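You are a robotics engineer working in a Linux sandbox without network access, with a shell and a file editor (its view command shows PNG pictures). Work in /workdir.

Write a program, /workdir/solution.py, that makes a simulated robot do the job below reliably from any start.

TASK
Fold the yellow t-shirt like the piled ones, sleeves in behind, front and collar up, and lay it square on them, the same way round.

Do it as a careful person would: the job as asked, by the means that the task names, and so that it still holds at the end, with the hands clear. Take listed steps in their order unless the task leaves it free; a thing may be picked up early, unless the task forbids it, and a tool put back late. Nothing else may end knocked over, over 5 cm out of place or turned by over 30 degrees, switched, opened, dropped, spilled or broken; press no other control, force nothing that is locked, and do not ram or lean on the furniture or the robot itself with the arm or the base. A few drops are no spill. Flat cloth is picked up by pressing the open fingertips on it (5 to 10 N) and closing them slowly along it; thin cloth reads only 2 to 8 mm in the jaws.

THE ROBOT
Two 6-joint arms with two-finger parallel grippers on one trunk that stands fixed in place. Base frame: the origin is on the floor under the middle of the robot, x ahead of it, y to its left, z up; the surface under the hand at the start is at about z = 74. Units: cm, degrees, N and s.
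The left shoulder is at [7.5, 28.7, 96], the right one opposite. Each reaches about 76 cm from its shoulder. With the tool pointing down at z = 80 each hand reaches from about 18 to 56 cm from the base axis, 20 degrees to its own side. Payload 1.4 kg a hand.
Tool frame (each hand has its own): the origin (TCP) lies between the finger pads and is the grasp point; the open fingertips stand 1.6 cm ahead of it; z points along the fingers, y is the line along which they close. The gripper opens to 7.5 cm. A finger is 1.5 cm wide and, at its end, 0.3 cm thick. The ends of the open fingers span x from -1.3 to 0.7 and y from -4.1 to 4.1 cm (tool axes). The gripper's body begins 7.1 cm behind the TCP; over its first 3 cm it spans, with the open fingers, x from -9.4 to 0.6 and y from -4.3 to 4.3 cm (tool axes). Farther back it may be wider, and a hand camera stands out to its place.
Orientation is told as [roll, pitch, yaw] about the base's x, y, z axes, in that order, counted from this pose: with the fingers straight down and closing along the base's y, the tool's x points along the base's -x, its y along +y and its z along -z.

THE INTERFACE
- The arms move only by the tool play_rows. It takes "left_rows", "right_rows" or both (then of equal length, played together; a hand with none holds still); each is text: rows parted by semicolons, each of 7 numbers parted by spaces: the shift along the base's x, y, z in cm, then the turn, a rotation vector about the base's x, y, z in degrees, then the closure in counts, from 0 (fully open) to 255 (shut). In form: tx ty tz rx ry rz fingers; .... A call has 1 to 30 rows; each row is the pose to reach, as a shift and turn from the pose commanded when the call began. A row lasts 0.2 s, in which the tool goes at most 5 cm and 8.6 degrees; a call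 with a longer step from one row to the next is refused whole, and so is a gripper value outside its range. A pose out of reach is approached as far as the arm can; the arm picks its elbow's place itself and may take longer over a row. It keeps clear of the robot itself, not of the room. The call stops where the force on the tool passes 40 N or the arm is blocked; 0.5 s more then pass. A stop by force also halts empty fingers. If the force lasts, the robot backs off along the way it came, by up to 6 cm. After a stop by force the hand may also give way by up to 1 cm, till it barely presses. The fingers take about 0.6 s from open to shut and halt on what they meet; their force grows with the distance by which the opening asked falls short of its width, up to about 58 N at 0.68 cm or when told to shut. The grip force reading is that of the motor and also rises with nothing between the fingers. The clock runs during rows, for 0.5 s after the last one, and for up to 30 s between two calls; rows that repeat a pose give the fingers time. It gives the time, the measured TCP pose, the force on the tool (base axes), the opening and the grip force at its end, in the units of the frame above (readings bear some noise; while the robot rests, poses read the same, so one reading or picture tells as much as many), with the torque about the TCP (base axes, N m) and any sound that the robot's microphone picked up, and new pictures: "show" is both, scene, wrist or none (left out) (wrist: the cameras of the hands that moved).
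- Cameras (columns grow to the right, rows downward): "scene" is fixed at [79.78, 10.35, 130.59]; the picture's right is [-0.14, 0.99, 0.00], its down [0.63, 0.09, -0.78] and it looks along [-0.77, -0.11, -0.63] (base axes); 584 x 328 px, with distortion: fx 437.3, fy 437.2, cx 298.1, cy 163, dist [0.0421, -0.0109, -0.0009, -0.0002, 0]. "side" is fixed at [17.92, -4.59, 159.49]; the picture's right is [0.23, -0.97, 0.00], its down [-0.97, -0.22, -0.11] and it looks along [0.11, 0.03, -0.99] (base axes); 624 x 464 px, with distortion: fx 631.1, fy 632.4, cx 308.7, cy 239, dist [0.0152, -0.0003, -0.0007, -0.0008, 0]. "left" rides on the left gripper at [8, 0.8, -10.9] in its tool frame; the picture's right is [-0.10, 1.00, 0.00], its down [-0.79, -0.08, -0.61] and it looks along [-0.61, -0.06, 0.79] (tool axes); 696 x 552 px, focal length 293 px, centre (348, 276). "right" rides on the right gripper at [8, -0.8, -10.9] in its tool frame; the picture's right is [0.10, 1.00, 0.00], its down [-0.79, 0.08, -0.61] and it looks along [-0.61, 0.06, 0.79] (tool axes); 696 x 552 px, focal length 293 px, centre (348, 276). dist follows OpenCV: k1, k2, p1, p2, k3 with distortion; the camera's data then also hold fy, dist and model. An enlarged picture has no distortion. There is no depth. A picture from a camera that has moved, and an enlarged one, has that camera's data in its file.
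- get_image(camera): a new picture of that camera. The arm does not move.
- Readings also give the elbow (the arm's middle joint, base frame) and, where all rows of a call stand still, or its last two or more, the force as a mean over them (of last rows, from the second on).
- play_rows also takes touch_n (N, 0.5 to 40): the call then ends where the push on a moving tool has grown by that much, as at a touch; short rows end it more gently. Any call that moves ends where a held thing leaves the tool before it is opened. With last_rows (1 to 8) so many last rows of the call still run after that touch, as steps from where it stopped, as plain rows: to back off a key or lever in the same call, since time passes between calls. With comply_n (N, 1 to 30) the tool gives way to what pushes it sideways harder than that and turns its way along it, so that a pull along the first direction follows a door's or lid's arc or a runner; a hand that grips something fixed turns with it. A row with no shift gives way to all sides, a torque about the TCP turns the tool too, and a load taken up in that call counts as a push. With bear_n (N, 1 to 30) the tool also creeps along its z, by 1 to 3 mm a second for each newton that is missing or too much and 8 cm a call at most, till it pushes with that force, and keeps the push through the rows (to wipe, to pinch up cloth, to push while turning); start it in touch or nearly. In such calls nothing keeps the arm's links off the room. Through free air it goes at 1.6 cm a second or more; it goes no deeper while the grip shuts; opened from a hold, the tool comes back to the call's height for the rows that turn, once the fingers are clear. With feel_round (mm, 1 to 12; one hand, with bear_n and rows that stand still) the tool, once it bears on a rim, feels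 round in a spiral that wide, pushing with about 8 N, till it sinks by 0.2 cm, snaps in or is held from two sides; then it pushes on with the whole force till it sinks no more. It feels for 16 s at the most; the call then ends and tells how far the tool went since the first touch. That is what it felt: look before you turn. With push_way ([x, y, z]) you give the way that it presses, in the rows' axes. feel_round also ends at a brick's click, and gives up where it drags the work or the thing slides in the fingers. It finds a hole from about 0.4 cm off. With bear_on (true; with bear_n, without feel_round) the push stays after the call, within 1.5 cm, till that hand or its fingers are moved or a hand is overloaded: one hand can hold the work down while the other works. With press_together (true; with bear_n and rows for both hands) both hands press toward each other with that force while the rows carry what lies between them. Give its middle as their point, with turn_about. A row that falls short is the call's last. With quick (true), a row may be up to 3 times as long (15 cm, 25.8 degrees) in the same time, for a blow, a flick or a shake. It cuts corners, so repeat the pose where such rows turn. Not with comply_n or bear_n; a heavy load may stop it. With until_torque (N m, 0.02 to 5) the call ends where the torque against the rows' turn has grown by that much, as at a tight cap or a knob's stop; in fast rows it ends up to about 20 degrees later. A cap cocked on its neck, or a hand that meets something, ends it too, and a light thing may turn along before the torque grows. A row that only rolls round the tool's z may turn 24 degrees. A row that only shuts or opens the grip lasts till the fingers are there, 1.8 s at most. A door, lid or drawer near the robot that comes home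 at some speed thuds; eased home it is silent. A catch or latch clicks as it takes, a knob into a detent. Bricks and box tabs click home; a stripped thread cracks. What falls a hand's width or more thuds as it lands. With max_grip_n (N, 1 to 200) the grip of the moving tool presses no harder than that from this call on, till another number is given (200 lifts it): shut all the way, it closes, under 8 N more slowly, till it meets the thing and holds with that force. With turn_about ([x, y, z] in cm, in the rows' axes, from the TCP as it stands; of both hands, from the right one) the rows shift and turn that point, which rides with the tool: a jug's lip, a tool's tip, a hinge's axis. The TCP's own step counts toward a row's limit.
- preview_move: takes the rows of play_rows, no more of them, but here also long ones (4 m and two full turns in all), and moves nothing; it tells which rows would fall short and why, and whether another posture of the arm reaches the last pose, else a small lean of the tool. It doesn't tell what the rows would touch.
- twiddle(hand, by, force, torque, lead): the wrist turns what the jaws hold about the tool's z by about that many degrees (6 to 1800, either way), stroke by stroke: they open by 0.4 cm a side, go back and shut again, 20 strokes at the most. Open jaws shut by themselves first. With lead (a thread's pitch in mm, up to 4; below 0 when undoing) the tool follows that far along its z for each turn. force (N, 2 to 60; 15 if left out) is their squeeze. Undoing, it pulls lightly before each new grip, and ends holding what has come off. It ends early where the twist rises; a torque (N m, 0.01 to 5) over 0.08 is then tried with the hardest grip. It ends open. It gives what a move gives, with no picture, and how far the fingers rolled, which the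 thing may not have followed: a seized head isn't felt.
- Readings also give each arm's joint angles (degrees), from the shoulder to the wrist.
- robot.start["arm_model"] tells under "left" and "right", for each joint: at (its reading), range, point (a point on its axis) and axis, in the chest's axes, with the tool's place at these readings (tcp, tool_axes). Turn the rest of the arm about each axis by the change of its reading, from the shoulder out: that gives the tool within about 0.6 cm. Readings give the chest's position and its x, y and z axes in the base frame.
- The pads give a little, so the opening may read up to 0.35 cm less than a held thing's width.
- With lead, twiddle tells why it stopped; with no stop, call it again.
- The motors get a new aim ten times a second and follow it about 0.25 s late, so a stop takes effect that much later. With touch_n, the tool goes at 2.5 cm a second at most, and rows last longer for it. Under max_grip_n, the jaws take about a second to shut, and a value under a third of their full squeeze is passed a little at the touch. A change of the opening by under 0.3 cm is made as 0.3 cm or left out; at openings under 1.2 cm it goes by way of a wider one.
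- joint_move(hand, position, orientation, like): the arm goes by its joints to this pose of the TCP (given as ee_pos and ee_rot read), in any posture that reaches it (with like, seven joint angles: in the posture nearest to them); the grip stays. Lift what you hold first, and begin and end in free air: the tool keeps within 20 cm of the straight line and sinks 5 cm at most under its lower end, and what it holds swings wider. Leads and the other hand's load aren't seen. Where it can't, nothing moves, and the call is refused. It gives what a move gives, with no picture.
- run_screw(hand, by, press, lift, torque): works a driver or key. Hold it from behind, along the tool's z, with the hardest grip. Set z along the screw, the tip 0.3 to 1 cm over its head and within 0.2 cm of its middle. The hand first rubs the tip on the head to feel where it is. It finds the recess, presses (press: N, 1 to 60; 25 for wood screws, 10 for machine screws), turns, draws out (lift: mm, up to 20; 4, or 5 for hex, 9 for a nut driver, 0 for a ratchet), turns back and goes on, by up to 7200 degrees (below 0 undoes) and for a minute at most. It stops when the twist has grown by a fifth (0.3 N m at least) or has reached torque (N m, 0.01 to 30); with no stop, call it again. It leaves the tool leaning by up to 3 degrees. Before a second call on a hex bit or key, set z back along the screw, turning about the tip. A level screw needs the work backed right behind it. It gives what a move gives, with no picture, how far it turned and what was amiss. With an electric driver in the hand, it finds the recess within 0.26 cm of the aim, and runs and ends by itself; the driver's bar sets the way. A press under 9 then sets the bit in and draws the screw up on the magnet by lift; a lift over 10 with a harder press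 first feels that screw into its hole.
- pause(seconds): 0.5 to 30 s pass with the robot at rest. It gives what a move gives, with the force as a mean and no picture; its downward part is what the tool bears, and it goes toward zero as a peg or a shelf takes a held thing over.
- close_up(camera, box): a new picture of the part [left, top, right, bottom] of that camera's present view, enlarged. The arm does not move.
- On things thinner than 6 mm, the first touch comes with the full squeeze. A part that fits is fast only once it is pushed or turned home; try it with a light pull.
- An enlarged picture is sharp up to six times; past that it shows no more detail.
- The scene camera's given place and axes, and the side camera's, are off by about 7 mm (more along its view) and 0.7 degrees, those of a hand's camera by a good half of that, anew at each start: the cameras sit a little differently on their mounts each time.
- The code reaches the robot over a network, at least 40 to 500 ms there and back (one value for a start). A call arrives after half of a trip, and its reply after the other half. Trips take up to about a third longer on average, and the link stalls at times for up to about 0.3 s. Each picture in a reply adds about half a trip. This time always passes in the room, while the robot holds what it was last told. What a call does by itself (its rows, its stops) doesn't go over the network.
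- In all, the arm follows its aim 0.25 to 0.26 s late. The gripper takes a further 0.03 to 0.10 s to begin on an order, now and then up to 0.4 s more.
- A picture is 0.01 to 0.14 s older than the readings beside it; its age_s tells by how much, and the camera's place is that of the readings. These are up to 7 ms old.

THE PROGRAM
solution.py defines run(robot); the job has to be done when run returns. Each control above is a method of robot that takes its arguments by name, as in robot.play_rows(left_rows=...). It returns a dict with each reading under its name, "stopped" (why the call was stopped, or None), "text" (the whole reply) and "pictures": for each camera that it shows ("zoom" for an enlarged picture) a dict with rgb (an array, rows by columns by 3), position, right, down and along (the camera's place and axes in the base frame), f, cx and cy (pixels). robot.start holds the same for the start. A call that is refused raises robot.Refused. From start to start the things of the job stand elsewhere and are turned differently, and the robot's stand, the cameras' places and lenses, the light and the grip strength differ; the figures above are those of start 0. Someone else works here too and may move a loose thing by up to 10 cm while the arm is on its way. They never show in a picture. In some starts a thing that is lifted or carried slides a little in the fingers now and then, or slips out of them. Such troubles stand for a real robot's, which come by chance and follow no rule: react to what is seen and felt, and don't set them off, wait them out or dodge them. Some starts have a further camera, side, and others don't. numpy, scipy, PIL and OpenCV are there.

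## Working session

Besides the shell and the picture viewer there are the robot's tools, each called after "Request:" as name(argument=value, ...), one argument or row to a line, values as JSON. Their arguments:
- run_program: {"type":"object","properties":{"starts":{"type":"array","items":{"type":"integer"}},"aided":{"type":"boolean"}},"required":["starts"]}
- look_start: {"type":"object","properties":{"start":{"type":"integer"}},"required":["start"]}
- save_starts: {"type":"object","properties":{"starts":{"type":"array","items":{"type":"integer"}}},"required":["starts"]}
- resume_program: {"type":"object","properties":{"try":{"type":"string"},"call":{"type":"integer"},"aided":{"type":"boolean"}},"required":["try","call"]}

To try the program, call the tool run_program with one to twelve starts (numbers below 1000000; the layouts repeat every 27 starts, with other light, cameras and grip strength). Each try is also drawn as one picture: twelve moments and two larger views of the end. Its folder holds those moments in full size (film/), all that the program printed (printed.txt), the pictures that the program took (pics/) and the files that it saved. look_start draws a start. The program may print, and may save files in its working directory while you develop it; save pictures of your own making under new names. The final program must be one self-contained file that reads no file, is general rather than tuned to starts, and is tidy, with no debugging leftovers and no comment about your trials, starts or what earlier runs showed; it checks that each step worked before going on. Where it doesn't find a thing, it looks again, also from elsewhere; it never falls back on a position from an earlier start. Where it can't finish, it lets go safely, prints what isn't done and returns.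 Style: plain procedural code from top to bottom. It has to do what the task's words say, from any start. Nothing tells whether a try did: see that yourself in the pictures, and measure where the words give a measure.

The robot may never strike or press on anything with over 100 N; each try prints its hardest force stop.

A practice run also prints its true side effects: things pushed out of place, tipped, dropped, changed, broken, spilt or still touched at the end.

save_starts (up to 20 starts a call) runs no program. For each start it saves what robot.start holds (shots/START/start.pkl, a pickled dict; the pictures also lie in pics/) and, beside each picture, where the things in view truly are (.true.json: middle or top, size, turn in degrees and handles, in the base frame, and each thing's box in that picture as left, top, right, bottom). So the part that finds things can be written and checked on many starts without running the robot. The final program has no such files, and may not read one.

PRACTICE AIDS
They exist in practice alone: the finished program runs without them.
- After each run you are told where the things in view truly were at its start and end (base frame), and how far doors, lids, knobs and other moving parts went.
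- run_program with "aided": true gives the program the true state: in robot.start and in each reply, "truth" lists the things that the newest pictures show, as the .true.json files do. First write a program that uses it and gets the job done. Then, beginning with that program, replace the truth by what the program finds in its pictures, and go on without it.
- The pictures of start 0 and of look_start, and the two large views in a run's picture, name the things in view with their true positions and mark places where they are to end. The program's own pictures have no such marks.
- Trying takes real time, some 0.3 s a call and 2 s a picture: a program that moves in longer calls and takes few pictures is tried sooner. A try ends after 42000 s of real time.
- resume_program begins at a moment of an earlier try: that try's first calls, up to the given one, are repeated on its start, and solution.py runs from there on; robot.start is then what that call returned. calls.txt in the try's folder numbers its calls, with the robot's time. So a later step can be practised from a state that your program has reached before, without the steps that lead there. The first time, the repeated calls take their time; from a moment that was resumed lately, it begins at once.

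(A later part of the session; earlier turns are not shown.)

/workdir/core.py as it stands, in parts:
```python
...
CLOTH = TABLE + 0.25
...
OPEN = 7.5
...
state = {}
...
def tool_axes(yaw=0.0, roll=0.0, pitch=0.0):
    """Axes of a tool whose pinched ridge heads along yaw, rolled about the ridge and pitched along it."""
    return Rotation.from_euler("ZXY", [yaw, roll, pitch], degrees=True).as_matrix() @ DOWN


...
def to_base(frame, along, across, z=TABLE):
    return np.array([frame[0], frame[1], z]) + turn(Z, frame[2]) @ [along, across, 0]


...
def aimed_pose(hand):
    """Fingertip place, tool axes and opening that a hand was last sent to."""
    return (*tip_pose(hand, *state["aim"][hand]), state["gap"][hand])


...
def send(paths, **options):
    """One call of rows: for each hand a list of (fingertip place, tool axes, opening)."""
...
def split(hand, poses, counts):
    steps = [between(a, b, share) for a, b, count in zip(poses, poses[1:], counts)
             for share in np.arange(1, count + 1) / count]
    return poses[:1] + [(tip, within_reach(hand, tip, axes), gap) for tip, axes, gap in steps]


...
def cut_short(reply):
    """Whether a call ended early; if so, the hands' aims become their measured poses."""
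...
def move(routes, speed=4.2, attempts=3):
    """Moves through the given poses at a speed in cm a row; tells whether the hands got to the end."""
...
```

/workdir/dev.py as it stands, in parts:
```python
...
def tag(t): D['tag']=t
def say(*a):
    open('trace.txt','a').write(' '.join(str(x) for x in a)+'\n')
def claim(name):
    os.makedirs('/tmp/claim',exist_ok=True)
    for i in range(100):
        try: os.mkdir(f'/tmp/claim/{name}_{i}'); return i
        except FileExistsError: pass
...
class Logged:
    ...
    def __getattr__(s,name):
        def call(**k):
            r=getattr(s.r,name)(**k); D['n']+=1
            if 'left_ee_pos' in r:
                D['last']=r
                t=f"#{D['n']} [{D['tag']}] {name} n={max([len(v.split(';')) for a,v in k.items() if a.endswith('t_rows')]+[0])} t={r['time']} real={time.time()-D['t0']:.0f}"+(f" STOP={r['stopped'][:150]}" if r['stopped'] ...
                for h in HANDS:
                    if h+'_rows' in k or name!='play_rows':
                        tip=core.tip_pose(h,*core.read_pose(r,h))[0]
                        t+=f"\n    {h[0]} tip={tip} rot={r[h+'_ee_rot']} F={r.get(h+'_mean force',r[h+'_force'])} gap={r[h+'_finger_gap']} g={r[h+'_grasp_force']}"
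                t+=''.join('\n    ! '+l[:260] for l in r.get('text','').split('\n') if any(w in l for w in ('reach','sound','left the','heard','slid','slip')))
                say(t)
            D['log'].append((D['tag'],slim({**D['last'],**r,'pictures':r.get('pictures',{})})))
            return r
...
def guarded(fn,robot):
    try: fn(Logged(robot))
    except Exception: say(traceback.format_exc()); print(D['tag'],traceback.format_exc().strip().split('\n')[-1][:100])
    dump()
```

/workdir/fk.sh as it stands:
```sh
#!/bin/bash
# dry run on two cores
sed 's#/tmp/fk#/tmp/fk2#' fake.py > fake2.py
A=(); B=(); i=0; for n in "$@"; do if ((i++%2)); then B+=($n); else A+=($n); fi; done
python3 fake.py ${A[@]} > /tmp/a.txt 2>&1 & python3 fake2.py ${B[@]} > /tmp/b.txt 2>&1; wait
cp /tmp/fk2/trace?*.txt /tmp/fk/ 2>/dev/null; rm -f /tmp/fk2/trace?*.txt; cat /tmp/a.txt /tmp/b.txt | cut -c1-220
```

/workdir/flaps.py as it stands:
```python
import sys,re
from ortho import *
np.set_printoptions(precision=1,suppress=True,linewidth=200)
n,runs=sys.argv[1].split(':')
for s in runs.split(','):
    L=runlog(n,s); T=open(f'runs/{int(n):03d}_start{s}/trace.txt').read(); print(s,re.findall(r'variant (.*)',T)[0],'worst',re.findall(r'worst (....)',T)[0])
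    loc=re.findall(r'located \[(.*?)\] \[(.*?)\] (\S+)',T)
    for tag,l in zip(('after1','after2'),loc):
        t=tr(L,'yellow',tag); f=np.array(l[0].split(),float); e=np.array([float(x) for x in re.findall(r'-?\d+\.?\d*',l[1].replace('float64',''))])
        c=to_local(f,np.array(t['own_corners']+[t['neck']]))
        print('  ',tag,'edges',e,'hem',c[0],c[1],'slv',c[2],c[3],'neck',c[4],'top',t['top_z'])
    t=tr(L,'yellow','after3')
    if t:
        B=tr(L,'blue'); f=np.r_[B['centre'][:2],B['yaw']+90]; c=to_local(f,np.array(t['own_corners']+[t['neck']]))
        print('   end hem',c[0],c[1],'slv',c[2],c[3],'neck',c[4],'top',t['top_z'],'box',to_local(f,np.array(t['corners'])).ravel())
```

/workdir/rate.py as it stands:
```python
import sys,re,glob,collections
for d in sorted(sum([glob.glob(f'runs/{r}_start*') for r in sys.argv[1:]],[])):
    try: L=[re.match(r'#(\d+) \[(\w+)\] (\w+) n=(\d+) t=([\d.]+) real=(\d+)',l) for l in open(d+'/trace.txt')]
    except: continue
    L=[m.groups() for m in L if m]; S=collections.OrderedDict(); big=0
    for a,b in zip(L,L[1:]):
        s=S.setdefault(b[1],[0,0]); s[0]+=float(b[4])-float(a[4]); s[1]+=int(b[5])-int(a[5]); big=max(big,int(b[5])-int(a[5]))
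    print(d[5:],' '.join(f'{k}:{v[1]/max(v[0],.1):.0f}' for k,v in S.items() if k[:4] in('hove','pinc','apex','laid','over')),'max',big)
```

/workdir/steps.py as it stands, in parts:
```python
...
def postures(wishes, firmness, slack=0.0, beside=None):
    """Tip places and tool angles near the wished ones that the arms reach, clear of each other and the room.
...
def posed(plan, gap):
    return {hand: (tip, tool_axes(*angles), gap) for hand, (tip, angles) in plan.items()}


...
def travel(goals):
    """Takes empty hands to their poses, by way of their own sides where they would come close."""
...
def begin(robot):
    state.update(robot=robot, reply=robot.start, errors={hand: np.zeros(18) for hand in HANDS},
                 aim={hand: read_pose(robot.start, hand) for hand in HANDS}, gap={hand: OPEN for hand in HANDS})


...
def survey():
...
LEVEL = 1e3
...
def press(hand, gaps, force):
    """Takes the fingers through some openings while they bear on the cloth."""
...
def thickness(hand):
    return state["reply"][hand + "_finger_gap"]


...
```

```bash
cd /workdir && cat ortho.py; python3 ortho.py 012:0,1,4,9,12,17,18,20,22,23 after3 5; python3 flaps.py 012:0,1,4,9,12,17,18,20,22,23; for s in 0 1 4 9 12 17 18 20 22 23; do echo $s $(head -1 runs/012_start$s/trace.txt) $(grep held runs/012_start$s/trace.txt | cut -d' ' -f3| tr '\n' ' '); done
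```

```text
import sys,pickle,cv2,numpy as np,sheet,glob
from core import *
from dev import load
def runlog(n,s):
    d=f'{int(n):03d}_start{s}'; state.update(pickle.load(open(f'runs/{d}/state.pkl','rb'))); return load(d)
def views(L,tag,cams=HANDS):
    return [make_view(r,h) for t,r in L if t==tag for h in cams if h in r.get('pictures',{})]
def ortho(v,frame,z,u0,u1,w,k=10):
    U,V=np.meshgrid(np.arange(u1,u0,-1/k),np.arange(w,-w,-1/k),indexing='ij')
    P=np.r_[frame[:2],z]+np.stack([U,V,0*U],-1)@turn(Z,frame[2]).T
    uv=in_picture(v,P.reshape(-1,3)).reshape(U.shape+(2,)).astype(np.float32)
    im=cv2.remap(v['picture']['rgb'][:,:,::-1].copy(),uv[...,0],uv[...,1],1)
    return (255*(im/255.)**.8).astype(np.uint8)
def tr(L,name,tag=None):
    for t,r in L[::-1]:
        if tag and t!=tag: continue
        for x in r.get('truth') or []:
            if name in x['name']: return x
if __name__=='__main__':
    n,runs=sys.argv[1].split(':'); ims=[]; cols=int(sys.argv[3])
    for s in runs.split(','):
        L=runlog(n,s)
        for tag in sys.argv[2].split(','):
            vs=views(L,tag)
            if not vs: continue
            if tag in('after1','after2'):
                inner,edge=shirt_points(vs); c=inner[:,:2].mean(0); w,e=np.linalg.eigh(np.cov(inner[:,:2].T)); a=np.degrees(np.arctan(e[1,1]/e[0,1])) if tag=='after2' else 0
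                for v in vs[-2:]: ims.append((ortho(v,np.r_[c,a],74.6,-25,25,14 if tag=='after2' else 22),f'{s} {tag}'))
            else:
                B=tr(L,'blue'); f=np.r_[B['centre'][:2],B['yaw']+90]
                for v in vs[-2:]:
                    im=ortho(v,f,79,-15,15,15,12); cv2.rectangle(im,(180-108,180-119),(180+108,180+119),(0,255,0),1); ims.append((im,f'{s} {tag}'))
    sheet.sheet(ims,cols,1900//cols if len(sys.argv)<5 else int(sys.argv[4]))
0 0 (7.8, 9, 4.5, 4.5, 7.2, 20, 0, 2) worst 0.08
   after1 edges [-6.7 30. ] hem [ 0.1 15.2] [1.  0.8] slv [31.7  6.9] [30.8 23.5] neck [38.4  0.7] top 75.9
   after2 edges [-7.   9.2] hem [1.4 3.7] [ 1.5 -0.5] slv [32.4  5.6] [31.8 -2.4] neck [38.7  1.3] top 76.6
   end hem [6.1 2.1] [ 6.  -4.7] slv [6.3 0.6] [ 5.8 -4.2] neck [10.5 -1.3] top 81.4 box [ -8.3   6.5  -8.9  -8.    9.3 -10.5   9.7   8.2]
1 3 (7.8, 9, 4.5, 3, 7.2, 0, 1, 2) worst 0.08
   after1 edges [-6.9 30. ] hem [ 0.1 15.2] [0.7 1.7] slv [30.3  6.8] [30.8 23.3] neck [37.9  0.5] top 75.9
   after2 edges [-7.2  9.7] hem [0.7 3.9] [ 0.6 -0.5] slv [30.   5.5] [31.5 -3.3] neck [38.2  1.3] top 76.5
   end hem [7.8 3. ] [ 7.3 -5.2] slv [ 4.4 -1.4] [ 8.  -2.2] neck [10.4 -2.4] top 82.2 box [ -7.1   7.4  -8.1  -6.9   8.8 -10.8   9.5   8.7]
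4 9 (8.3, 9.4, 4.5, 3.5, 7.2, 10, 1, 4) worst 0.11
   after1 edges [-7.7 30. ] hem [ 0.1 15.6] [ 0.4 -1.7] slv [30.8  5.8] [30.9 23.4] neck [37.7  0.9] top 76.0
   after2 edges [-8.  10.3] hem [0.1 4.3] [ 0.2 -3.5] slv [30.1  3.6] [31.1 -0.6] neck [37.3  2.9] top 77.3
   end hem [9.1 3.9] [ 7.6 -9. ] slv [ 6.3 -4.5] [ 5.9 -1.1] neck [9.8 0.5] top 81.4 box [ -8.6   7.2  -8.2 -10.6   7.5 -11.5   7.8  10. ]
9 6 (7.8, 9, 4.5, 4.5, 7.2, 35, 0, 0) worst 0.10
   after1 edges [-6.7 30. ] hem [ 0.1 14.6] [1.3 1.3] slv [32.4  7.2] [30.5 23.7] neck [38.3  1.1] top 75.9
   after2 edges [-6.8  9.7] hem [1.  3.7] [ 1.9 -0.5] slv [32.9  4. ] [31.4 -2.3] neck [38.5  3. ] top 76.4
   end hem [3.4 1.4] [ 5.  -3.7] slv [ 4.5 -1. ] [ 5.3 -3.6] neck [10.   0.4] top 82.2 box [ -9.3   5.8  -7.7  -8.5   9.7 -10.    9.1   7.9]
12 4 (7.8, 9, 3.3, 3.3, 7.2, 10, 0, 2) worst 0.10
   after1 edges [-6.6 30. ] hem [ 0.  14.8] [1.2 1.1] slv [31.9  6.1] [30.6 23.4] neck [38.3  0.4] top 76.0
   after2 edges [-7.4 10.4] hem [0.4 2.3] [ 0.6 -0.3] slv [30.7  5.8] [31.5 -2.2] neck [37.5  2.2] top 77.4
   end hem [ 8.1 -0. ] [ 7.5 -6.1] slv [ 5.9 -2.2] [ 5.6 -4.6] neck [ 9.  -3.1] top 81.8 box [ -6.6   7.4  -9.3  -6.6   6.4 -11.6  10.3   6.3]
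17 5 (7.8, 9, 3.3, 3.3, 7.2, 0, 1, 0) worst 0.11
   after1 edges [-6.8 30. ] hem [-0. 15.] [1.2 1.4] slv [32.   6.8] [30.6 23.7] neck [38.4  0.7] top 76.0
   after2 edges [-6.5  9.7] hem [0.4 4. ] [ 0.8 -0.4] slv [31.7  6.5] [31.3 -1.7] neck [37.9  2.6] top 76.3
   end hem [7.7 2.7] [ 6.3 -3.3] slv [ 4.4 -1.4] [ 5.1 -2.2] neck [ 8.5 -1.5] top 82.0 box [ -8.5  -8.3   7.6 -10.5   7.7   8.   -8.4   7.3]
18 10 (7.3, 9.4, 5, 3.5, 7.2, 20, 1, 2) worst 0.11
   after1 edges [-6.5 30. ] hem [-0.6 14. ] [1.4 2.3] slv [32.9  6.2] [30. 23.] neck [37.7  0.2] top 76.6
   after2 edges [-6.5 10.1] hem [0.2 2.2] [1.2 0.4] slv [32.2  5.5] [31.3 -2. ] neck [37.7  2.9] top 76.6
   end hem [8.2 7.5] [ 7.6 -2.2] slv [6.  0.4] [7.3 1.4] neck [9.7 1. ] top 81.5 box [ -9.    6.2  -7.7  -7.9   8.9 -10.2   8.2   9.3]
20 7 (7.8, 9, 4.5, 4.5, 6, 20, 1, 0) worst 0.21
   after1 edges [-6.7 30. ] hem [-0.1 15. ] [-0.1 -2. ] slv [28.8  8.3] [30.5 23. ] neck [37.5  0.3] top 76.0
   after2 edges [-7.3  8.1] hem [0.4 1.4] [-0.5 -3.4] slv [29.4  3.7] [30.5  6.2] neck [37.5  0.8] top 77.0
   end hem [8.8 1.4] [ 4.1 -3.4] slv [ 4.1 -2.9] [ 5.7 -1.5] neck [10.1  1.5] top 82.3 box [-7.5 -7.9  9.9 -5.7  9.1  9.7 -7.8  7.4]
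22 8 (8.3, 9.4, 4.5, 4.5, 7.2, 20, 0, 2) worst 0.14
   after1 edges [-6.5 30. ] hem [ 0.4 14.8] [ 1.1 -0.1] slv [32.9  6.6] [31.2 23.6] neck [38.2  0.5] top 76.7
   after2 edges [-6.9 10.1] hem [0.7 4.7] [ 0.8 -1.5] slv [31.2  6.2] [32.3 -0.1] neck [37.9  3.6] top 77.5
   end hem [9.4 4.2] [ 4.5 -6.3] slv [ 5.6 -0.5] [ 5.8 -1.6] neck [9.8 0.6] top 82.1 box [-7.5  7.5 -8.  -7.7  9.6 -7.9  8.3 10. ]
23 11 (7.3, 9.4, 5, 2.5, 6, 10, 0, 4) worst 0.10
   after1 edges [-6.9 30. ] hem [-0. 16.] [-0.3 -0.3] slv [29.4  8.8] [30.6 23.4] neck [37.5  0.7] top 76.3
   after2 edges [-7.1  9.4] hem [0.4 4.3] [-0.3 -0.4] slv [30.1  6.3] [31.7 -1.9] neck [37.6  1.7] top 76.3
   end hem [7.1 2.1] [ 8.3 -6. ] slv [ 5.6 -0.7] [ 6.8 -1.7] neck [ 9.7 -0.9] top 81.3 box [-8.9  6.9 -8.9 -8.3  8.6 -9.8  8.3  9.3]
0 variant 0 (7.8, 9, 4.5, 4.5, 7.2, 20, 0, 2) 0.29 0.32 0.31 0.25 0.7 0.67
1 variant 3 (7.8, 9, 4.5, 3, 7.2, 0, 1, 2) 0.43 0.36 0.43 0.29 0.76 0.79
4 variant 9 (8.3, 9.4, 4.5, 3.5, 7.2, 10, 1, 4) 0.29 0.28 0.31 0.36 0.77 0.81
9 variant 6 (7.8, 9, 4.5, 4.5, 7.2, 35, 0, 0) 0.38 0.3 0.42 0.23 0.85 0.82
12 variant 4 (7.8, 9, 3.3, 3.3, 7.2, 10, 0, 2) 0.31 0.26 0.31 0.34 0.73 0.68
17 variant 5 (7.8, 9, 3.3, 3.3, 7.2, 0, 1, 0) 0.41 0.55 0.29 0.35 0.64 0.61
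18 variant 10 (7.3, 9.4, 5, 3.5, 7.2, 20, 1, 2) 0.28 0.48 0.32 0.36 0.72 0.84
20 variant 7 (7.8, 9, 4.5, 4.5, 6, 20, 1, 0) 0.41 0.43 0.35 0.3 0.78 0.49
22 variant 8 (8.3, 9.4, 4.5, 4.5, 7.2, 20, 0, 2) 0.32 0.28 0.36 0.3 0.78 0.78
23 variant 11 (7.3, 9.4, 5, 2.5, 6, 10, 0, 4) 0.3 0.48 0.28 0.3 0.78 0.69
```

View /workdir/v.png

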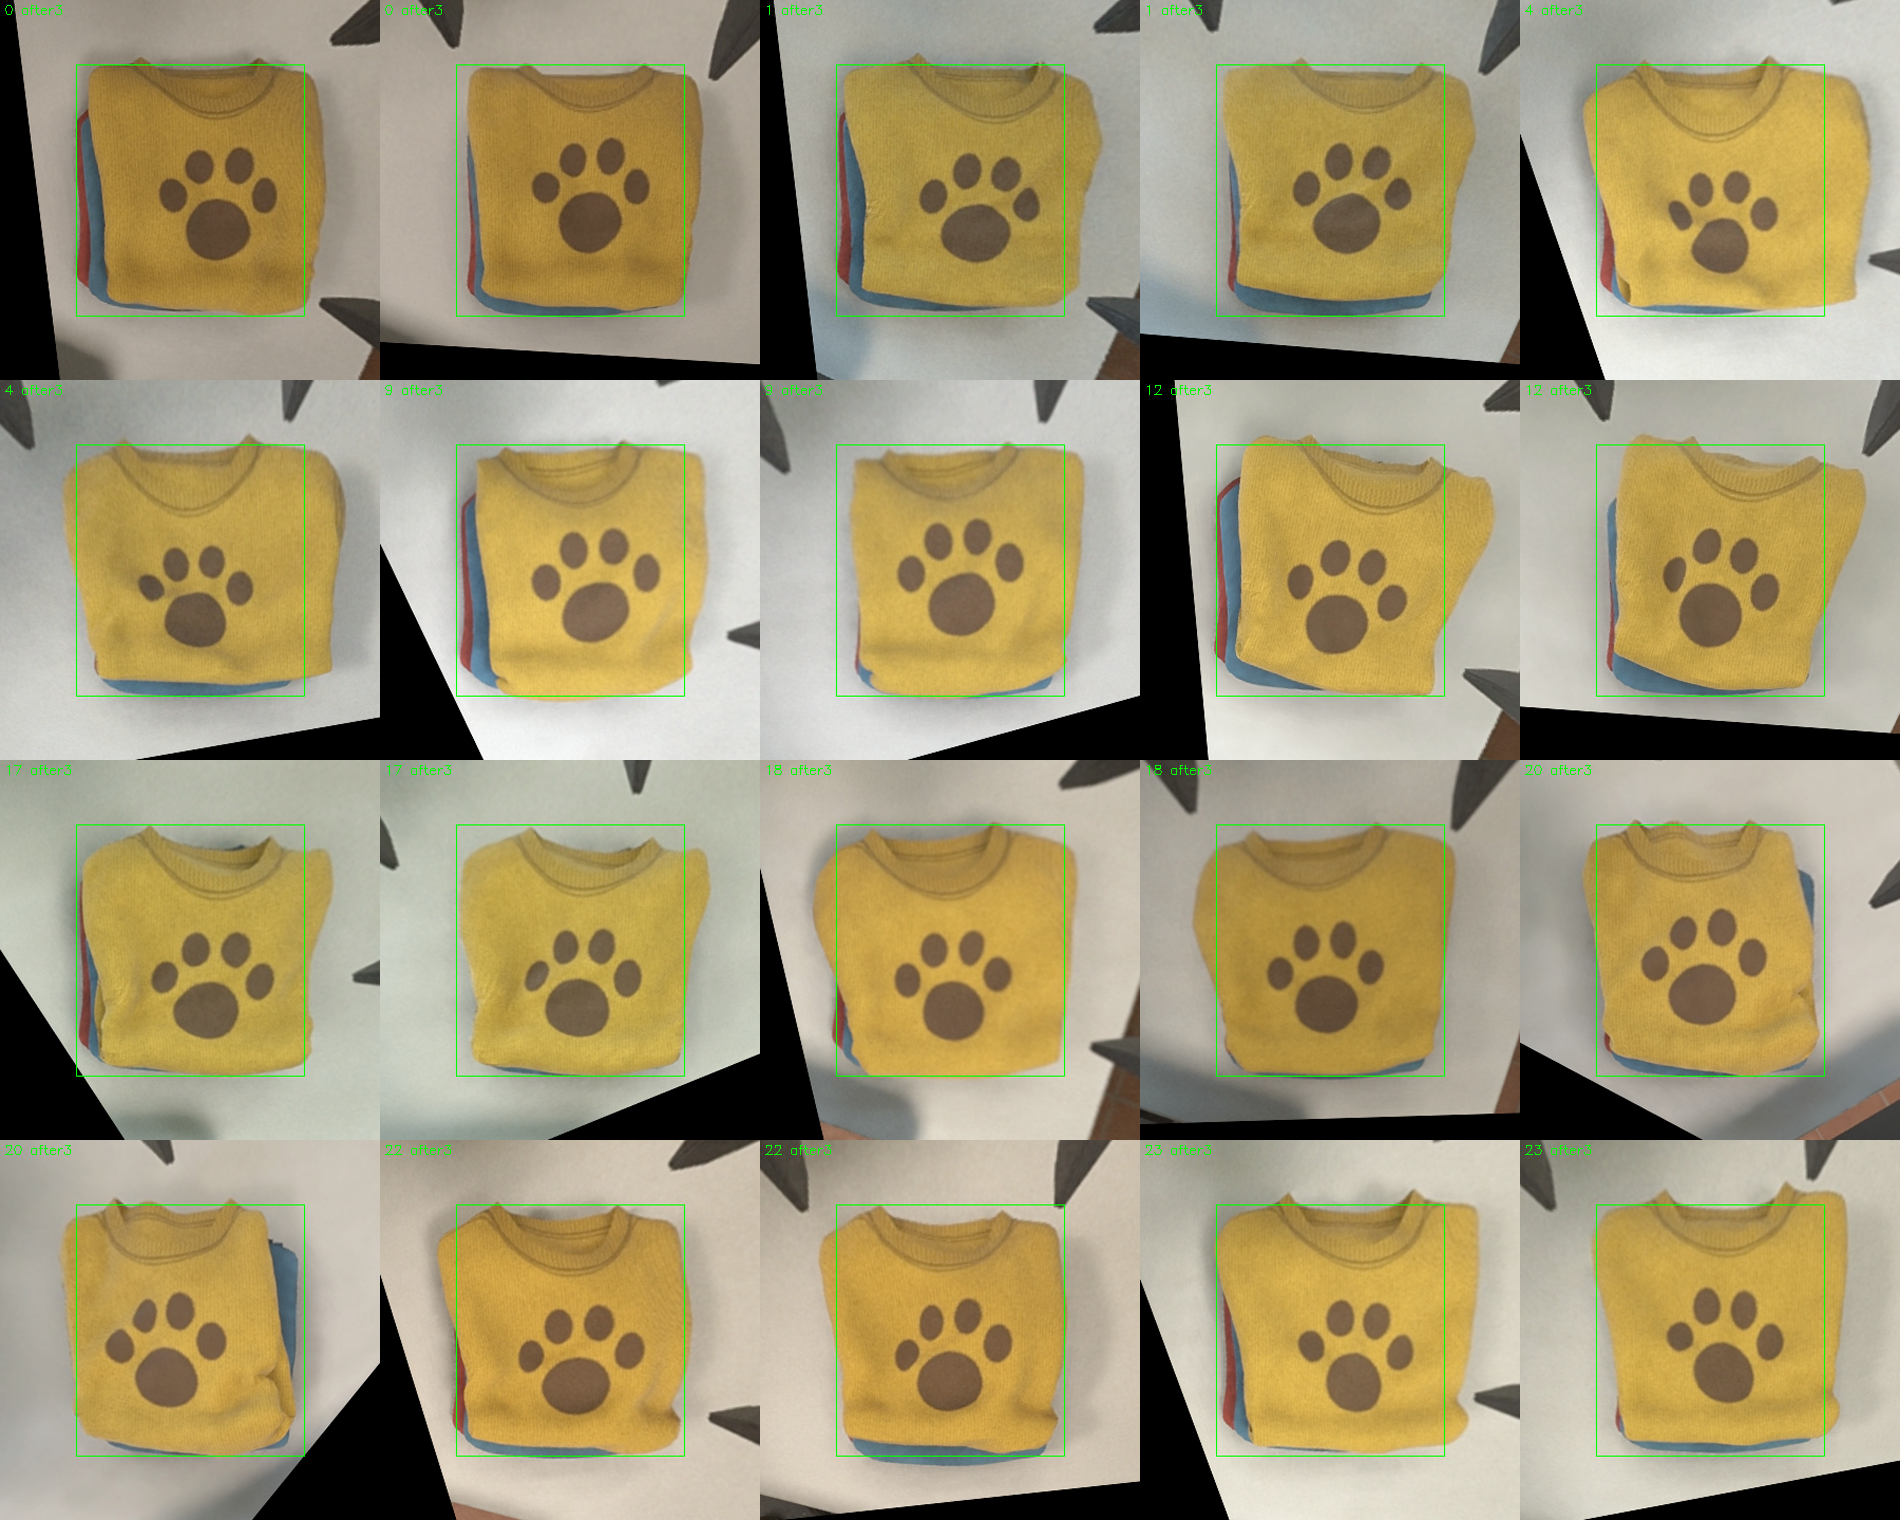

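```bash
cd /workdir && cat > clos.py <<'E'
import sys,re,glob
for d in sorted(sum([glob.glob(f'runs/{r}_start*') for r in sys.argv[1:]],[])):
    try: T=open(d+'/trace.txt').read().split('\n')
    except: continue
    out=[];pt=pr=0;pn=0
    for i,l in enumerate(T):
        m=re.search(r'#(\d+) \[(\w+)\] (\w+) n=(\d+) t=([\d.]+) real=(\d+)',l)
        if not m: continue
        t,r=float(m[5]),int(m[6])
        if m[2].startswith('pinch') and m[4] in'123' and i+2<len(T) and not T[i+2].startswith('    r') :
            g=re.search(r'gap=([\d.]+) g=([\d.]+)',T[i+1]); out.append(f"n{m[4]}:{t-pt:.1f}/{g[1]}/{float(g[2]):.0f}")
        pt,pr=t,r
    print(d[5:],' '.join(out))
E
python3 clos.py 012
```

```text
012_start0 n3:2.4/1.64/0 n1:1.0/0.29/51 n3:1.8/1.55/0 n1:1.6/0.32/58 n3:2.1/1.57/0 n1:1.2/0.31/58 n3:1.9/1.55/0 n1:1.2/0.25/59 n3:3.0/1.39/1 n1:5.7/0.7/20 n3:1.6/1.58/3 n1:1.2/0.67/37
012_start1 n3:1.7/1.48/1 n1:5.6/0.43/8 n3:2.0/1.44/2 n1:5.5/0.36/13 n3:1.8/1.58/0 n1:5.6/0.43/10 n3:1.7/1.44/2 n1:1.2/0.29/56 n3:2.4/1.44/4 n1:5.5/0.76/21 n3:1.8/1.62/4 n1:5.6/0.79/11
012_start12 n3:2.0/1.43/0 n1:1.5/0.31/61 n3:1.9/1.66/0 n1:1.4/0.26/60 n3:2.4/1.38/1 n1:1.4/0.31/60 n3:2.5/1.61/0 n1:1.1/0.34/53 n3:3.3/1.69/0 n1:1.1/0.73/39 n3:2.6/1.61/0 n1:1.3/0.68/34
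012_start17 n3:2.4/1.62/0 n1:5.7/0.41/9 n3:2.4/1.54/0 n1:5.7/0.55/5 n3:2.1/1.42/1 n1:1.3/0.29/52 n3:6.5/1.65/1 n1:5.7/0.35/18 n3:2.5/1.36/3 n1:1.3/0.64/43 n3:2.1/1.45/5 n1:1.1/0.61/52
012_start18 n3:1.8/1.56/0 n1:1.3/0.28/57 n3:1.5/1.44/2 n1:5.6/0.48/7 n3:6.4/1.44/1 n1:1.2/0.32/57 n3:1.6/1.44/2 n1:5.6/0.36/15 n3:2.8/1.4/3 n1:5.6/0.72/11 n3:6.2/1.64/3 n1:5.6/0.84/8
012_start19 n3:2.2/1.44/2
012_start20 n3:2.7/1.54/0 n1:5.8/0.41/21 n3:1.9/1.62/0 n1:5.8/0.43/13 n3:2.7/1.51/0 n1:1.1/0.35/60 n3:2.5/1.62/0 n1:1.1/0.3/57 n3:2.2/1.46/3 n1:5.7/0.78/14 n3:2.5/1.51/2 n1:1.2/0.49/60
012_start22 n3:2.1/1.46/1 n1:1.4/0.32/57 n3:1.9/1.66/0 n1:2.1/0.28/58 n3:2.0/1.6/0 n1:5.7/0.36/23 n3:2.6/1.56/0 n1:1.3/0.3/58 n3:3.0/1.64/0 n1:5.6/0.78/13 n3:3.2/1.42/3 n1:5.7/0.78/20
012_start23 n3:2.2/1.4/2 n1:1.2/0.3/58 n3:2.5/1.38/1 n1:5.6/0.48/6 n3:2.2/1.63/0 n1:1.2/0.28/50 n3:2.1/1.61/0 n1:1.1/0.3/48 n3:2.3/1.45/2 n1:5.6/0.78/15 n3:1.8/1.43/3 n1:5.5/0.69/14
012_start24 
012_start4 n3:1.8/1.41/0 n1:1.0/0.29/54 n3:1.8/1.6/0 n1:1.2/0.28/51 n3:2.4/1.4/2 n1:1.0/0.31/53 n3:2.6/1.6/0 n1:5.6/0.36/21 n3:2.7/1.41/3 n1:5.6/0.77/18 n3:3.0/1.62/0 n1:5.6/0.81/9
012_start9 n3:1.8/1.48/1 n1:5.6/0.38/8 n3:1.8/1.45/1 n1:1.3/0.3/51 n3:1.9/1.6/0 n1:5.6/0.42/11 n3:1.8/1.43/2 n1:1.3/0.23/52 n3:6.4/1.57/3 n1:5.6/0.85/15 n3:3.1/1.62/0 n1:5.7/0.82/9
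```

```bash
cd /workdir && cp solution.py exp_full.py && cat > solution.py <<'E'
import sys; sys.path.insert(0,'/workdir')
import steps
from steps import *
from dev import *
def main(robot):
    k=claim('h'); print(k,end=' ')
    begin(robot); tag('survey')
    frame,worst,views=survey()
    for i in range(4):
        v=(k*4+i+k//2)%8; hand='right'; gap=4
        tip=to_base(frame,5+7.5*i,-6,CLOTH)
        plan,_=postures({hand:(tip,np.array([frame[2],0,0]))},{hand:[.15,LEVEL,.1]})
        tip,axes,_=posed(plan,gap)[hand]
        tag('hover')
        if i==0: travel({hand:(tip+4*Z,axes,gap),'left':(np.array([35,25,97.]),tool_axes(),OPEN)})
        else: move({hand:[(tip+3*Z,axes,gap)]})
        tag('pinch'); move({hand:[(tip+.4*Z,axes,gap)]},2.5); press(hand,[gap]*4,7.5)
        t0=state['reply']['time']; f0=state['reply'][hand+'_force'][2]
        tip,axes,_=aimed_pose(hand)
        gaps=[0] if v in(0,2,5) else list(np.linspace(gap,0,6)[1:])+([0,0] if v>5 else [])
        wig=.1*(v>5)
        opts=dict(max_grip_n=40 if v in(2,3) else 200)
        if v in(0,1,2,3,6): opts.update(bear_n=7.5,push_way=[0,0,-1])
        r=send({hand:[(tip+wig*(-1)**j*axes[:,0],axes,g) for j,g in enumerate(gaps)]},**opts)
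        a=(v,round(r['time']-t0,1),r[hand+'_finger_gap'],r[hand+'_grasp_force'],round(f0),round(r[hand+'_force'][2]),bool(r['stopped']))
        say('RES',*a)
        cut_short(r)
        r=send({hand:[(tip+.6*Z,axes,gap),(tip+1.5*Z,axes,gap),(tip+3*Z,axes,gap)]},max_grip_n=200); cut_short(r)
def run(robot): guarded(main,robot)
E
./fk.sh 0 1; grep RES /tmp/fk/trace1.txt
```

```text
0 0 room 3 time 31 {}
1 1 room 3 time 33 {}
RES 4 1.5 0.5 0.0 0 0 False
RES 0 0.7 0.5 0.0 -1 -1 False
RES 5 0.7 0.5 0.0 0 0 False
RES 1 1.5 0.5 0.0 -1 -1 False
RES 6 1.9 0.5 0.0 0 0 False
RES 2 0.7 0.5 0.0 -1 -1 False
RES 7 1.9 0.5 0.0 0 0 False
```

Request:
run_program(
  starts=[17,18,22,0,1,4,9,23,24,19,20,12],
  aided=true,
)

```text
start 17: the program ran to its end; ended at 47 s after 29 calls; force stops 0; side effects: none; picture: runs/013_start17/film.png
truly, at the start (base frame, cm): yellow t-shirt middle [43.7, 5.1, 74.2], its own corners (two of the hem, then the upper outer ends) [[24.7, 22.0, 74.2], [21.8, -8.0, 74.2], [51.5, -18.8, 74.3], [55.9, 27.0, 74.3]], the middle of its top edge [61.6, 3.3, 74.2], 100% lying open; folded blue t-shirt middle [34.4, -38.4, 77.0], turned -92.0 degrees; folded red t-shirt middle [35.0, -37.9, 75.0], turned -94.0 degrees; washing basket middle [51.8, 44.8, 77.5], turned -90.0 degrees
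truly, at the end (base frame, cm): yellow t-shirt middle [42.6, 3.7, 74.4], its own corners (two of the hem, then the upper outer ends) [[23.7, 19.0, 74.2], [21.7, -7.1, 74.2], [48.3, -18.1, 74.1], [54.3, 24.4, 74.3]], the middle of its top edge [60.2, 1.3, 74.2], 94% lying open; washing basket middle [51.8, 44.8, 77.5], turned -90.0 degrees; folded red t-shirt middle [35.0, -37.9, 75.0], turned -94.0 degrees; folded blue t-shirt middle [34.4, -38.4, 77.0], turned -92.0 degrees
11

start 18: the program ran to its end; ended at 43 s after 29 calls; force stops 0; side effects: none; picture: runs/013_start18/film.png
truly, at the start (base frame, cm): yellow t-shirt middle [43.2, 5.8, 74.2], its own corners (two of the hem, then the upper outer ends) [[21.8, 19.7, 74.2], [23.6, -10.4, 74.2], [54.6, -16.5, 74.3], [51.9, 29.4, 74.3]], the middle of its top edge [61.2, 6.9, 74.2], 100% lying open; folded blue t-shirt middle [32.9, -37.8, 77.0], turned -72.0 degrees; folded red t-shirt middle [33.2, -36.7, 75.0], turned -74.0 degrees; washing basket middle [51.8, 49.8, 77.5], turned -90.0 degrees
truly, at the end (base frame, cm): yellow t-shirt middle [42.2, 3.6, 74.4], its own corners (two of the hem, then the upper outer ends) [[21.7, 16.4, 74.2], [23.3, -10.4, 74.2], [51.8, -16.6, 74.1], [50.6, 25.3, 74.2]], the middle of its top edge [60.0, 3.5, 74.2], 91% lying open; washing basket middle [51.8, 49.8, 77.5], turned -90.0 degrees; folded red t-shirt middle [33.2, -36.7, 75.0], turned -74.0 degrees; folded blue t-shirt middle [32.9, -37.8, 77.0], turned -72.0 degrees
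6

start 22: the program ran to its end; ended at 51 s after 29 calls; force stops 0; side effects: none; picture: runs/013_start22/film.png
truly, at the start (base frame, cm): yellow t-shirt middle [48.1, 5.1, 74.2], its own corners (two of the hem, then the upper outer ends) [[25.7, 17.2, 74.2], [29.8, -12.7, 74.2], [61.2, -16.3, 74.3], [54.9, 29.2, 74.3]], the middle of its top edge [65.9, 7.5, 74.2], 100% lying open; folded blue t-shirt middle [36.9, -35.7, 77.0], turned -75.0 degrees; folded red t-shirt middle [37.3, -34.7, 75.0], turned -78.0 degrees
truly, at the end (base frame, cm): yellow t-shirt middle [47.6, 3.1, 74.4], its own corners (two of the hem, then the upper outer ends) [[25.8, 13.3, 74.4], [30.3, -12.4, 74.2], [58.9, -16.3, 74.1], [53.3, 25.8, 74.2]], the middle of its top edge [65.3, 5.1, 74.2], 92% lying open; washing basket middle [56.8, 44.8, 77.5], turned -90.0 degrees; folded red t-shirt middle [37.3, -34.7, 75.0], turned -78.0 degrees; folded blue t-shirt middle [36.9, -35.7, 77.0], turned -75.0 degrees
9

start 0: the program ran to its end; ended at 46 s after 29 calls; force stops 0; side effects: none; picture: runs/013_start0/film.png
truly, at the start (base frame, cm): yellow t-shirt middle [40.6, 5.2, 74.2], its own corners (two of the hem, then the upper outer ends) [[19.6, 19.6, 74.2], [20.6, -10.5, 74.2], [51.5, -17.4, 74.3], [49.9, 28.6, 74.3]], the middle of its top edge [58.6, 5.8, 74.2], 100% lying open; folded blue t-shirt middle [37.0, -39.2, 77.0], turned -66.0 degrees; folded red t-shirt middle [37.2, -38.2, 75.0], turned -68.0 degrees
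truly, at the end (base frame, cm): yellow t-shirt middle [39.3, 3.5, 74.4], its own corners (two of the hem, then the upper outer ends) [[18.9, 16.4, 74.3], [20.3, -10.3, 74.2], [48.8, -16.8, 74.1], [48.0, 25.1, 74.3]], the middle of its top edge [56.9, 3.2, 74.2], 91% lying open; washing basket middle [46.8, 44.8, 77.5], turned -90.0 degrees; folded red t-shirt middle [37.2, -38.2, 75.0], turned -68.0 degrees; folded blue t-shirt middle [37.0, -39.2, 77.0], turned -66.0 degrees
5

start 1: the program ran to its end; ended at 45 s after 29 calls; force stops 0; side effects: none; picture: runs/013_start1/film.png
truly, at the start (base frame, cm): yellow t-shirt middle [39.9, 2.8, 74.2], its own corners (two of the hem, then the upper outer ends) [[20.2, 18.9, 74.2], [18.6, -11.1, 74.2], [48.7, -20.7, 74.3], [51.2, 25.2, 74.3]], the middle of its top edge [57.9, 1.8, 74.2], 100% lying open; folded blue t-shirt middle [33.4, -41.2, 77.0], turned -65.0 degrees; folded red t-shirt middle [33.6, -40.2, 75.0], turned -68.0 degrees; washing basket middle [46.8, 44.8, 77.5], turned -90.0 degrees
truly, at the end (base frame, cm): yellow t-shirt middle [38.4, 1.2, 74.4], its own corners (two of the hem, then the upper outer ends) [[19.2, 16.3, 74.4], [17.8, -10.9, 74.2], [46.7, -20.5, 74.1], [49.3, 21.9, 74.4]], the middle of its top edge [56.0, -0.8, 74.2], 94% lying open; washing basket middle [46.8, 44.8, 77.5], turned -90.0 degrees; folded red t-shirt middle [33.6, -40.2, 75.0], turned -68.0 degrees; folded blue t-shirt middle [33.4, -41.2, 77.0], turned -65.0 degrees
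7

start 4: the program ran to its end; ended at 47 s after 29 calls; force stops 0; side effects: none; picture: runs/013_start4/film.png
truly, at the start (base frame, cm): yellow t-shirt middle [46.0, 11.1, 74.2], its own corners (two of the hem, then the upper outer ends) [[23.5, 23.0, 74.2], [27.9, -6.8, 74.2], [59.3, -10.2, 74.3], [52.6, 35.3, 74.3]], the middle of its top edge [63.8, 13.7, 74.2], 100% lying open; folded blue t-shirt middle [42.8, -34.1, 77.0], turned -79.0 degrees; folded red t-shirt middle [43.2, -33.1, 75.0], turned -82.0 degrees; washing basket middle [56.8, 49.8, 77.5], turned -90.0 degrees
truly, at the end (base frame, cm): yellow t-shirt middle [46.0, 9.4, 74.4], its own corners (two of the hem, then the upper outer ends) [[24.0, 19.5, 74.3], [29.2, -6.9, 74.2], [57.2, -10.2, 74.1], [51.3, 32.3, 74.2]], the middle of its top edge [63.9, 11.8, 74.2], 94% lying open; washing basket middle [56.8, 49.8, 77.5], turned -90.0 degrees; folded red t-shirt middle [43.2, -33.1, 75.0], turned -82.0 degrees; folded blue t-shirt middle [42.8, -34.1, 77.0], turned -79.0 degrees
4

start 9: the program ran to its end; ended at 43 s after 29 calls; force stops 0; side effects: none; picture: runs/013_start9/film.png
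truly, at the start (base frame, cm): yellow t-shirt middle [40.1, 7.8, 74.2], its own corners (two of the hem, then the upper outer ends) [[19.1, 22.2, 74.2], [20.1, -7.9, 74.2], [50.9, -14.8, 74.3], [49.4, 31.2, 74.3]], the middle of its top edge [58.1, 8.4, 74.2], 100% lying open; folded blue t-shirt middle [40.6, -34.9, 77.0], turned -85.0 degrees; folded red t-shirt middle [41.2, -34.1, 75.0], turned -87.0 degrees
truly, at the end (base frame, cm): yellow t-shirt middle [39.3, 6.4, 74.4], its own corners (two of the hem, then the upper outer ends) [[19.0, 20.0, 74.2], [20.4, -7.9, 74.2], [48.2, -14.0, 74.2], [48.4, 28.1, 74.1]], the middle of its top edge [57.0, 5.6, 74.2], 92% lying open; folded red t-shirt middle [41.2, -34.1, 75.0], turned -87.0 degrees; washing basket middle [51.8, 49.8, 77.5], turned -90.0 degrees; folded blue t-shirt middle [40.6, -34.9, 77.0], turned -85.0 degrees
0

start 23: the program ran to its end; ended at 45 s after 29 calls; force stops 0; side effects: none; picture: runs/013_start23/film.png
truly, at the start (base frame, cm): yellow t-shirt middle [43.9, 8.2, 74.2], its own corners (two of the hem, then the upper outer ends) [[22.3, 21.7, 74.2], [24.6, -8.3, 74.2], [55.7, -13.9, 74.3], [52.2, 32.0, 74.3]], the middle of its top edge [61.8, 9.6, 74.2], 100% lying open; folded blue t-shirt middle [40.2, -34.3, 77.0], turned -80.0 degrees; folded red t-shirt middle [40.7, -33.4, 75.0], turned -83.0 degrees
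truly, at the end (base frame, cm): yellow t-shirt middle [42.9, 6.5, 74.4], its own corners (two of the hem, then the upper outer ends) [[21.4, 17.6, 74.3], [24.7, -8.1, 74.2], [52.8, -13.6, 74.1], [49.4, 29.0, 74.3]], the middle of its top edge [60.7, 8.1, 74.2], 93% lying open; washing basket middle [51.8, 49.8, 77.5], turned -90.0 degrees; folded red t-shirt middle [40.7, -33.4, 75.0], turned -83.0 degrees; folded blue t-shirt middle [40.2, -34.3, 77.0], turned -80.0 degrees
8

start 24: the program ran to its end; ended at 45 s after 29 calls; force stops 0; side effects: none; picture: runs/013_start24/film.png
truly, at the start (base frame, cm): yellow t-shirt middle [42.7, 4.4, 74.2], its own corners (two of the hem, then the upper outer ends) [[20.2, 16.3, 74.2], [24.6, -13.5, 74.2], [56.0, -16.9, 74.3], [49.3, 28.6, 74.3]], the middle of its top edge [60.5, 7.0, 74.2], 100% lying open; folded blue t-shirt middle [35.1, -40.5, 77.0], turned -75.0 degrees; folded red t-shirt middle [35.5, -39.5, 75.0], turned -78.0 degrees
truly, at the end (base frame, cm): yellow t-shirt middle [42.1, 2.5, 74.4], its own corners (two of the hem, then the upper outer ends) [[20.2, 12.3, 74.8], [24.9, -13.2, 74.2], [53.1, -16.9, 74.1], [47.5, 25.1, 74.4]], the middle of its top edge [59.8, 4.9, 74.2], 92% lying open; washing basket middle [51.8, 44.8, 77.5], turned -90.0 degrees; folded red t-shirt middle [35.5, -39.5, 75.0], turned -78.0 degrees; folded blue t-shirt middle [35.1, -40.5, 77.0], turned -75.0 degrees
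1

start 19: the program ran to its end; ended at 49 s after 29 calls; force stops 0; side effects: none; picture: runs/013_start19/film.png
truly, at the start (base frame, cm): yellow t-shirt middle [41.2, 10.0, 74.2], its own corners (two of the hem, then the upper outer ends) [[18.0, 20.5, 74.2], [24.2, -8.9, 74.2], [55.8, -10.4, 74.3], [46.3, 34.6, 74.3]], the middle of its top edge [58.8, 13.7, 74.2], 100% lying open; folded blue t-shirt middle [32.9, -33.1, 77.0], turned -52.0 degrees; washing basket middle [46.8, 49.8, 77.5], turned -90.0 degrees; folded red t-shirt middle [32.8, -32.9, 75.0], turned -55.0 degrees
truly, at the end (base frame, cm): yellow t-shirt middle [40.7, 8.5, 74.4], its own corners (two of the hem, then the upper outer ends) [[18.0, 15.9, 75.0], [25.2, -9.0, 74.2], [53.2, -10.2, 74.1], [43.8, 31.9, 74.3]], the middle of its top edge [58.3, 13.0, 74.2], 93% lying open; washing basket middle [46.8, 49.8, 77.5], turned -90.0 degrees; folded red t-shirt middle [32.8, -32.9, 75.0], turned -55.0 degrees; folded blue t-shirt middle [32.9, -33.1, 77.0], turned -52.0 degrees
2

start 20: the program ran to its end; ended at 55 s after 29 calls; force stops 0; side effects: none; picture: runs/013_start20/film.png
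truly, at the start (base frame, cm): yellow t-shirt middle [42.3, 14.3, 74.2], its own corners (two of the hem, then the upper outer ends) [[20.1, 26.8, 74.2], [23.7, -3.1, 74.2], [55.0, -7.4, 74.3], [49.6, 38.3, 74.3]], the middle of its top edge [60.2, 16.4, 74.2], 100% lying open; folded blue t-shirt middle [33.5, -26.7, 77.0], turned -121.0 degrees; folded red t-shirt middle [33.6, -26.2, 75.0], turned -124.0 degrees; washing basket middle [51.8, 54.8, 77.5], turned -90.0 degrees
truly, at the end (base frame, cm): yellow t-shirt middle [42.0, 12.9, 74.4], its own corners (two of the hem, then the upper outer ends) [[20.0, 22.9, 74.4], [25.3, -3.4, 74.2], [52.7, -6.5, 74.1], [47.2, 35.8, 74.3]], the middle of its top edge [59.8, 15.4, 74.2], 93% lying open; folded red t-shirt middle [33.6, -26.2, 75.0], turned -124.0 degrees; folded blue t-shirt middle [33.5, -26.7, 77.0], turned -121.0 degrees; washing basket middle [51.8, 54.8, 77.5], turned -90.0 degrees
3

start 12: the program ran to its end; ended at 53 s after 29 calls; force stops 0; side effects: none; picture: runs/013_start12/film.png
truly, at the start (base frame, cm): yellow t-shirt middle [45.2, 1.9, 74.2], its own corners (two of the hem, then the upper outer ends) [[24.9, 17.3, 74.2], [24.5, -12.8, 74.2], [54.9, -21.3, 74.3], [55.6, 24.7, 74.3]], the middle of its top edge [63.2, 1.6, 74.2], 100% lying open; folded blue t-shirt middle [43.2, -41.2, 77.0], turned -60.0 degrees; folded red t-shirt middle [43.2, -40.6, 75.0], turned -62.0 degrees
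truly, at the end (base frame, cm): yellow t-shirt middle [44.3, 0.2, 74.4], its own corners (two of the hem, then the upper outer ends) [[24.4, 14.2, 74.2], [24.4, -12.1, 74.2], [52.1, -20.7, 74.2], [54.1, 21.5, 74.1]], the middle of its top edge [62.1, -1.1, 74.2], 92% lying open; washing basket middle [56.8, 44.8, 77.5], turned -90.0 degrees; folded red t-shirt middle [43.2, -40.6, 75.0], turned -62.0 degrees; folded blue t-shirt middle [43.2, -41.2, 77.0], turned -60.0 degrees
10
```

```bash
cd /workdir; for d in runs/013_*; do grep RES $d/trace.txt | sed "s#\$# ${d#runs/013_}#"; done | sort -k2,2n -s; python3 rate.py 013
```

```text
RES 0 5.6 0.4 11.9 12 10 False start0
RES 0 5.6 0.36 17.3 13 8 False start1
RES 0 5.7 0.39 18.4 13 10 False start12
RES 0 5.8 0.38 16.6 11 8 False start20
RES 0 5.7 0.32 24.4 12 9 False start22
RES 0 2.4 0.3 51.9 13 9 False start9
RES 1 1.8 0.32 58.2 11 9 False start0
RES 1 2.5 0.32 40.4 9 10 False start1
RES 1 2.7 0.29 51.9 14 8 False start17
RES 1 2.8 0.32 52.2 14 9 False start19
RES 1 2.6 0.32 58.2 9 9 False start22
RES 1 2.6 0.35 52.2 13 9 False start9
RES 2 2.5 0.32 34.8 8 10 False start1
RES 2 2.1 0.32 51.9 10 11 False start17
RES 2 2.0 0.32 51.7 10 9 False start19
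RES 2 2.1 0.36 37.8 9 10 False start22
RES 2 1.8 0.31 41.0 13 9 False start4
RES 2 1.8 0.35 52.1 13 10 False start9
RES 3 2.7 0.32 52.4 12 11 False start17
RES 3 3.0 0.32 35.6 13 10 False start18
RES 3 2.2 0.32 51.6 11 8 False start19
RES 3 3.2 0.36 36.4 12 8 False start22
RES 3 2.2 0.32 52.8 13 9 False start4
RES 3 2.3 0.35 51.5 11 12 False start9
RES 4 2.1 0.35 39.7 13 12 False start17
RES 4 2.8 0.34 57.0 11 12 False start18
RES 4 2.8 0.32 52.1 13 11 False start19
RES 4 2.5 0.3 44.8 14 12 False start23
RES 4 2.1 0.3 49.9 15 14 False start24
RES 4 2.4 0.34 52.6 10 13 False start4
RES 5 5.7 0.39 18.6 14 14 False start12
RES 5 2.0 0.32 57.3 12 10 False start18
RES 5 5.8 0.35 15.8 12 11 False start20
RES 5 5.6 0.41 12.6 12 11 False start23
RES 5 5.6 0.4 20.2 13 13 False start24
RES 5 5.7 0.36 18.3 10 8 False start4
RES 6 2.0 0.32 27.1 14 12 False start0
RES 6 2.3 0.34 59.7 12 10 False start12
RES 6 2.0 0.4 12.0 11 10 False start18
RES 6 2.2 0.32 38.7 10 8 False start20
RES 6 1.9 0.32 55.3 9 10 False start23
RES 6 1.9 0.32 44.5 11 11 False start24
RES 7 2.0 0.31 57.8 15 14 False start0
RES 7 1.9 0.32 34.2 16 13 False start1
RES 7 2.6 0.36 57.7 9 10 False start12
RES 7 2.2 0.32 60.3 8 9 False start20
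RES 7 2.2 0.32 51.1 6 7 False start23
RES 7 2.0 0.32 55.0 8 11 False start24
013_start0 hover:3 pinch:36 max 286
013_start1 hover:4 pinch:34 max 218
013_start12 hover:3 pinch:33 max 222
013_start17 hover:3 pinch:32 max 110
013_start18 hover:4 pinch:35 max 119
013_start19 hover:5 pinch:34 max 135
013_start20 hover:3 pinch:34 max 231
013_start22 hover:3 pinch:33 max 235
013_start23 hover:4 pinch:38 max 234
013_start24 hover:5 pinch:37 max 232
013_start4 hover:8 pinch:35 max 286
013_start9 hover:4 pinch:32 max 105
```

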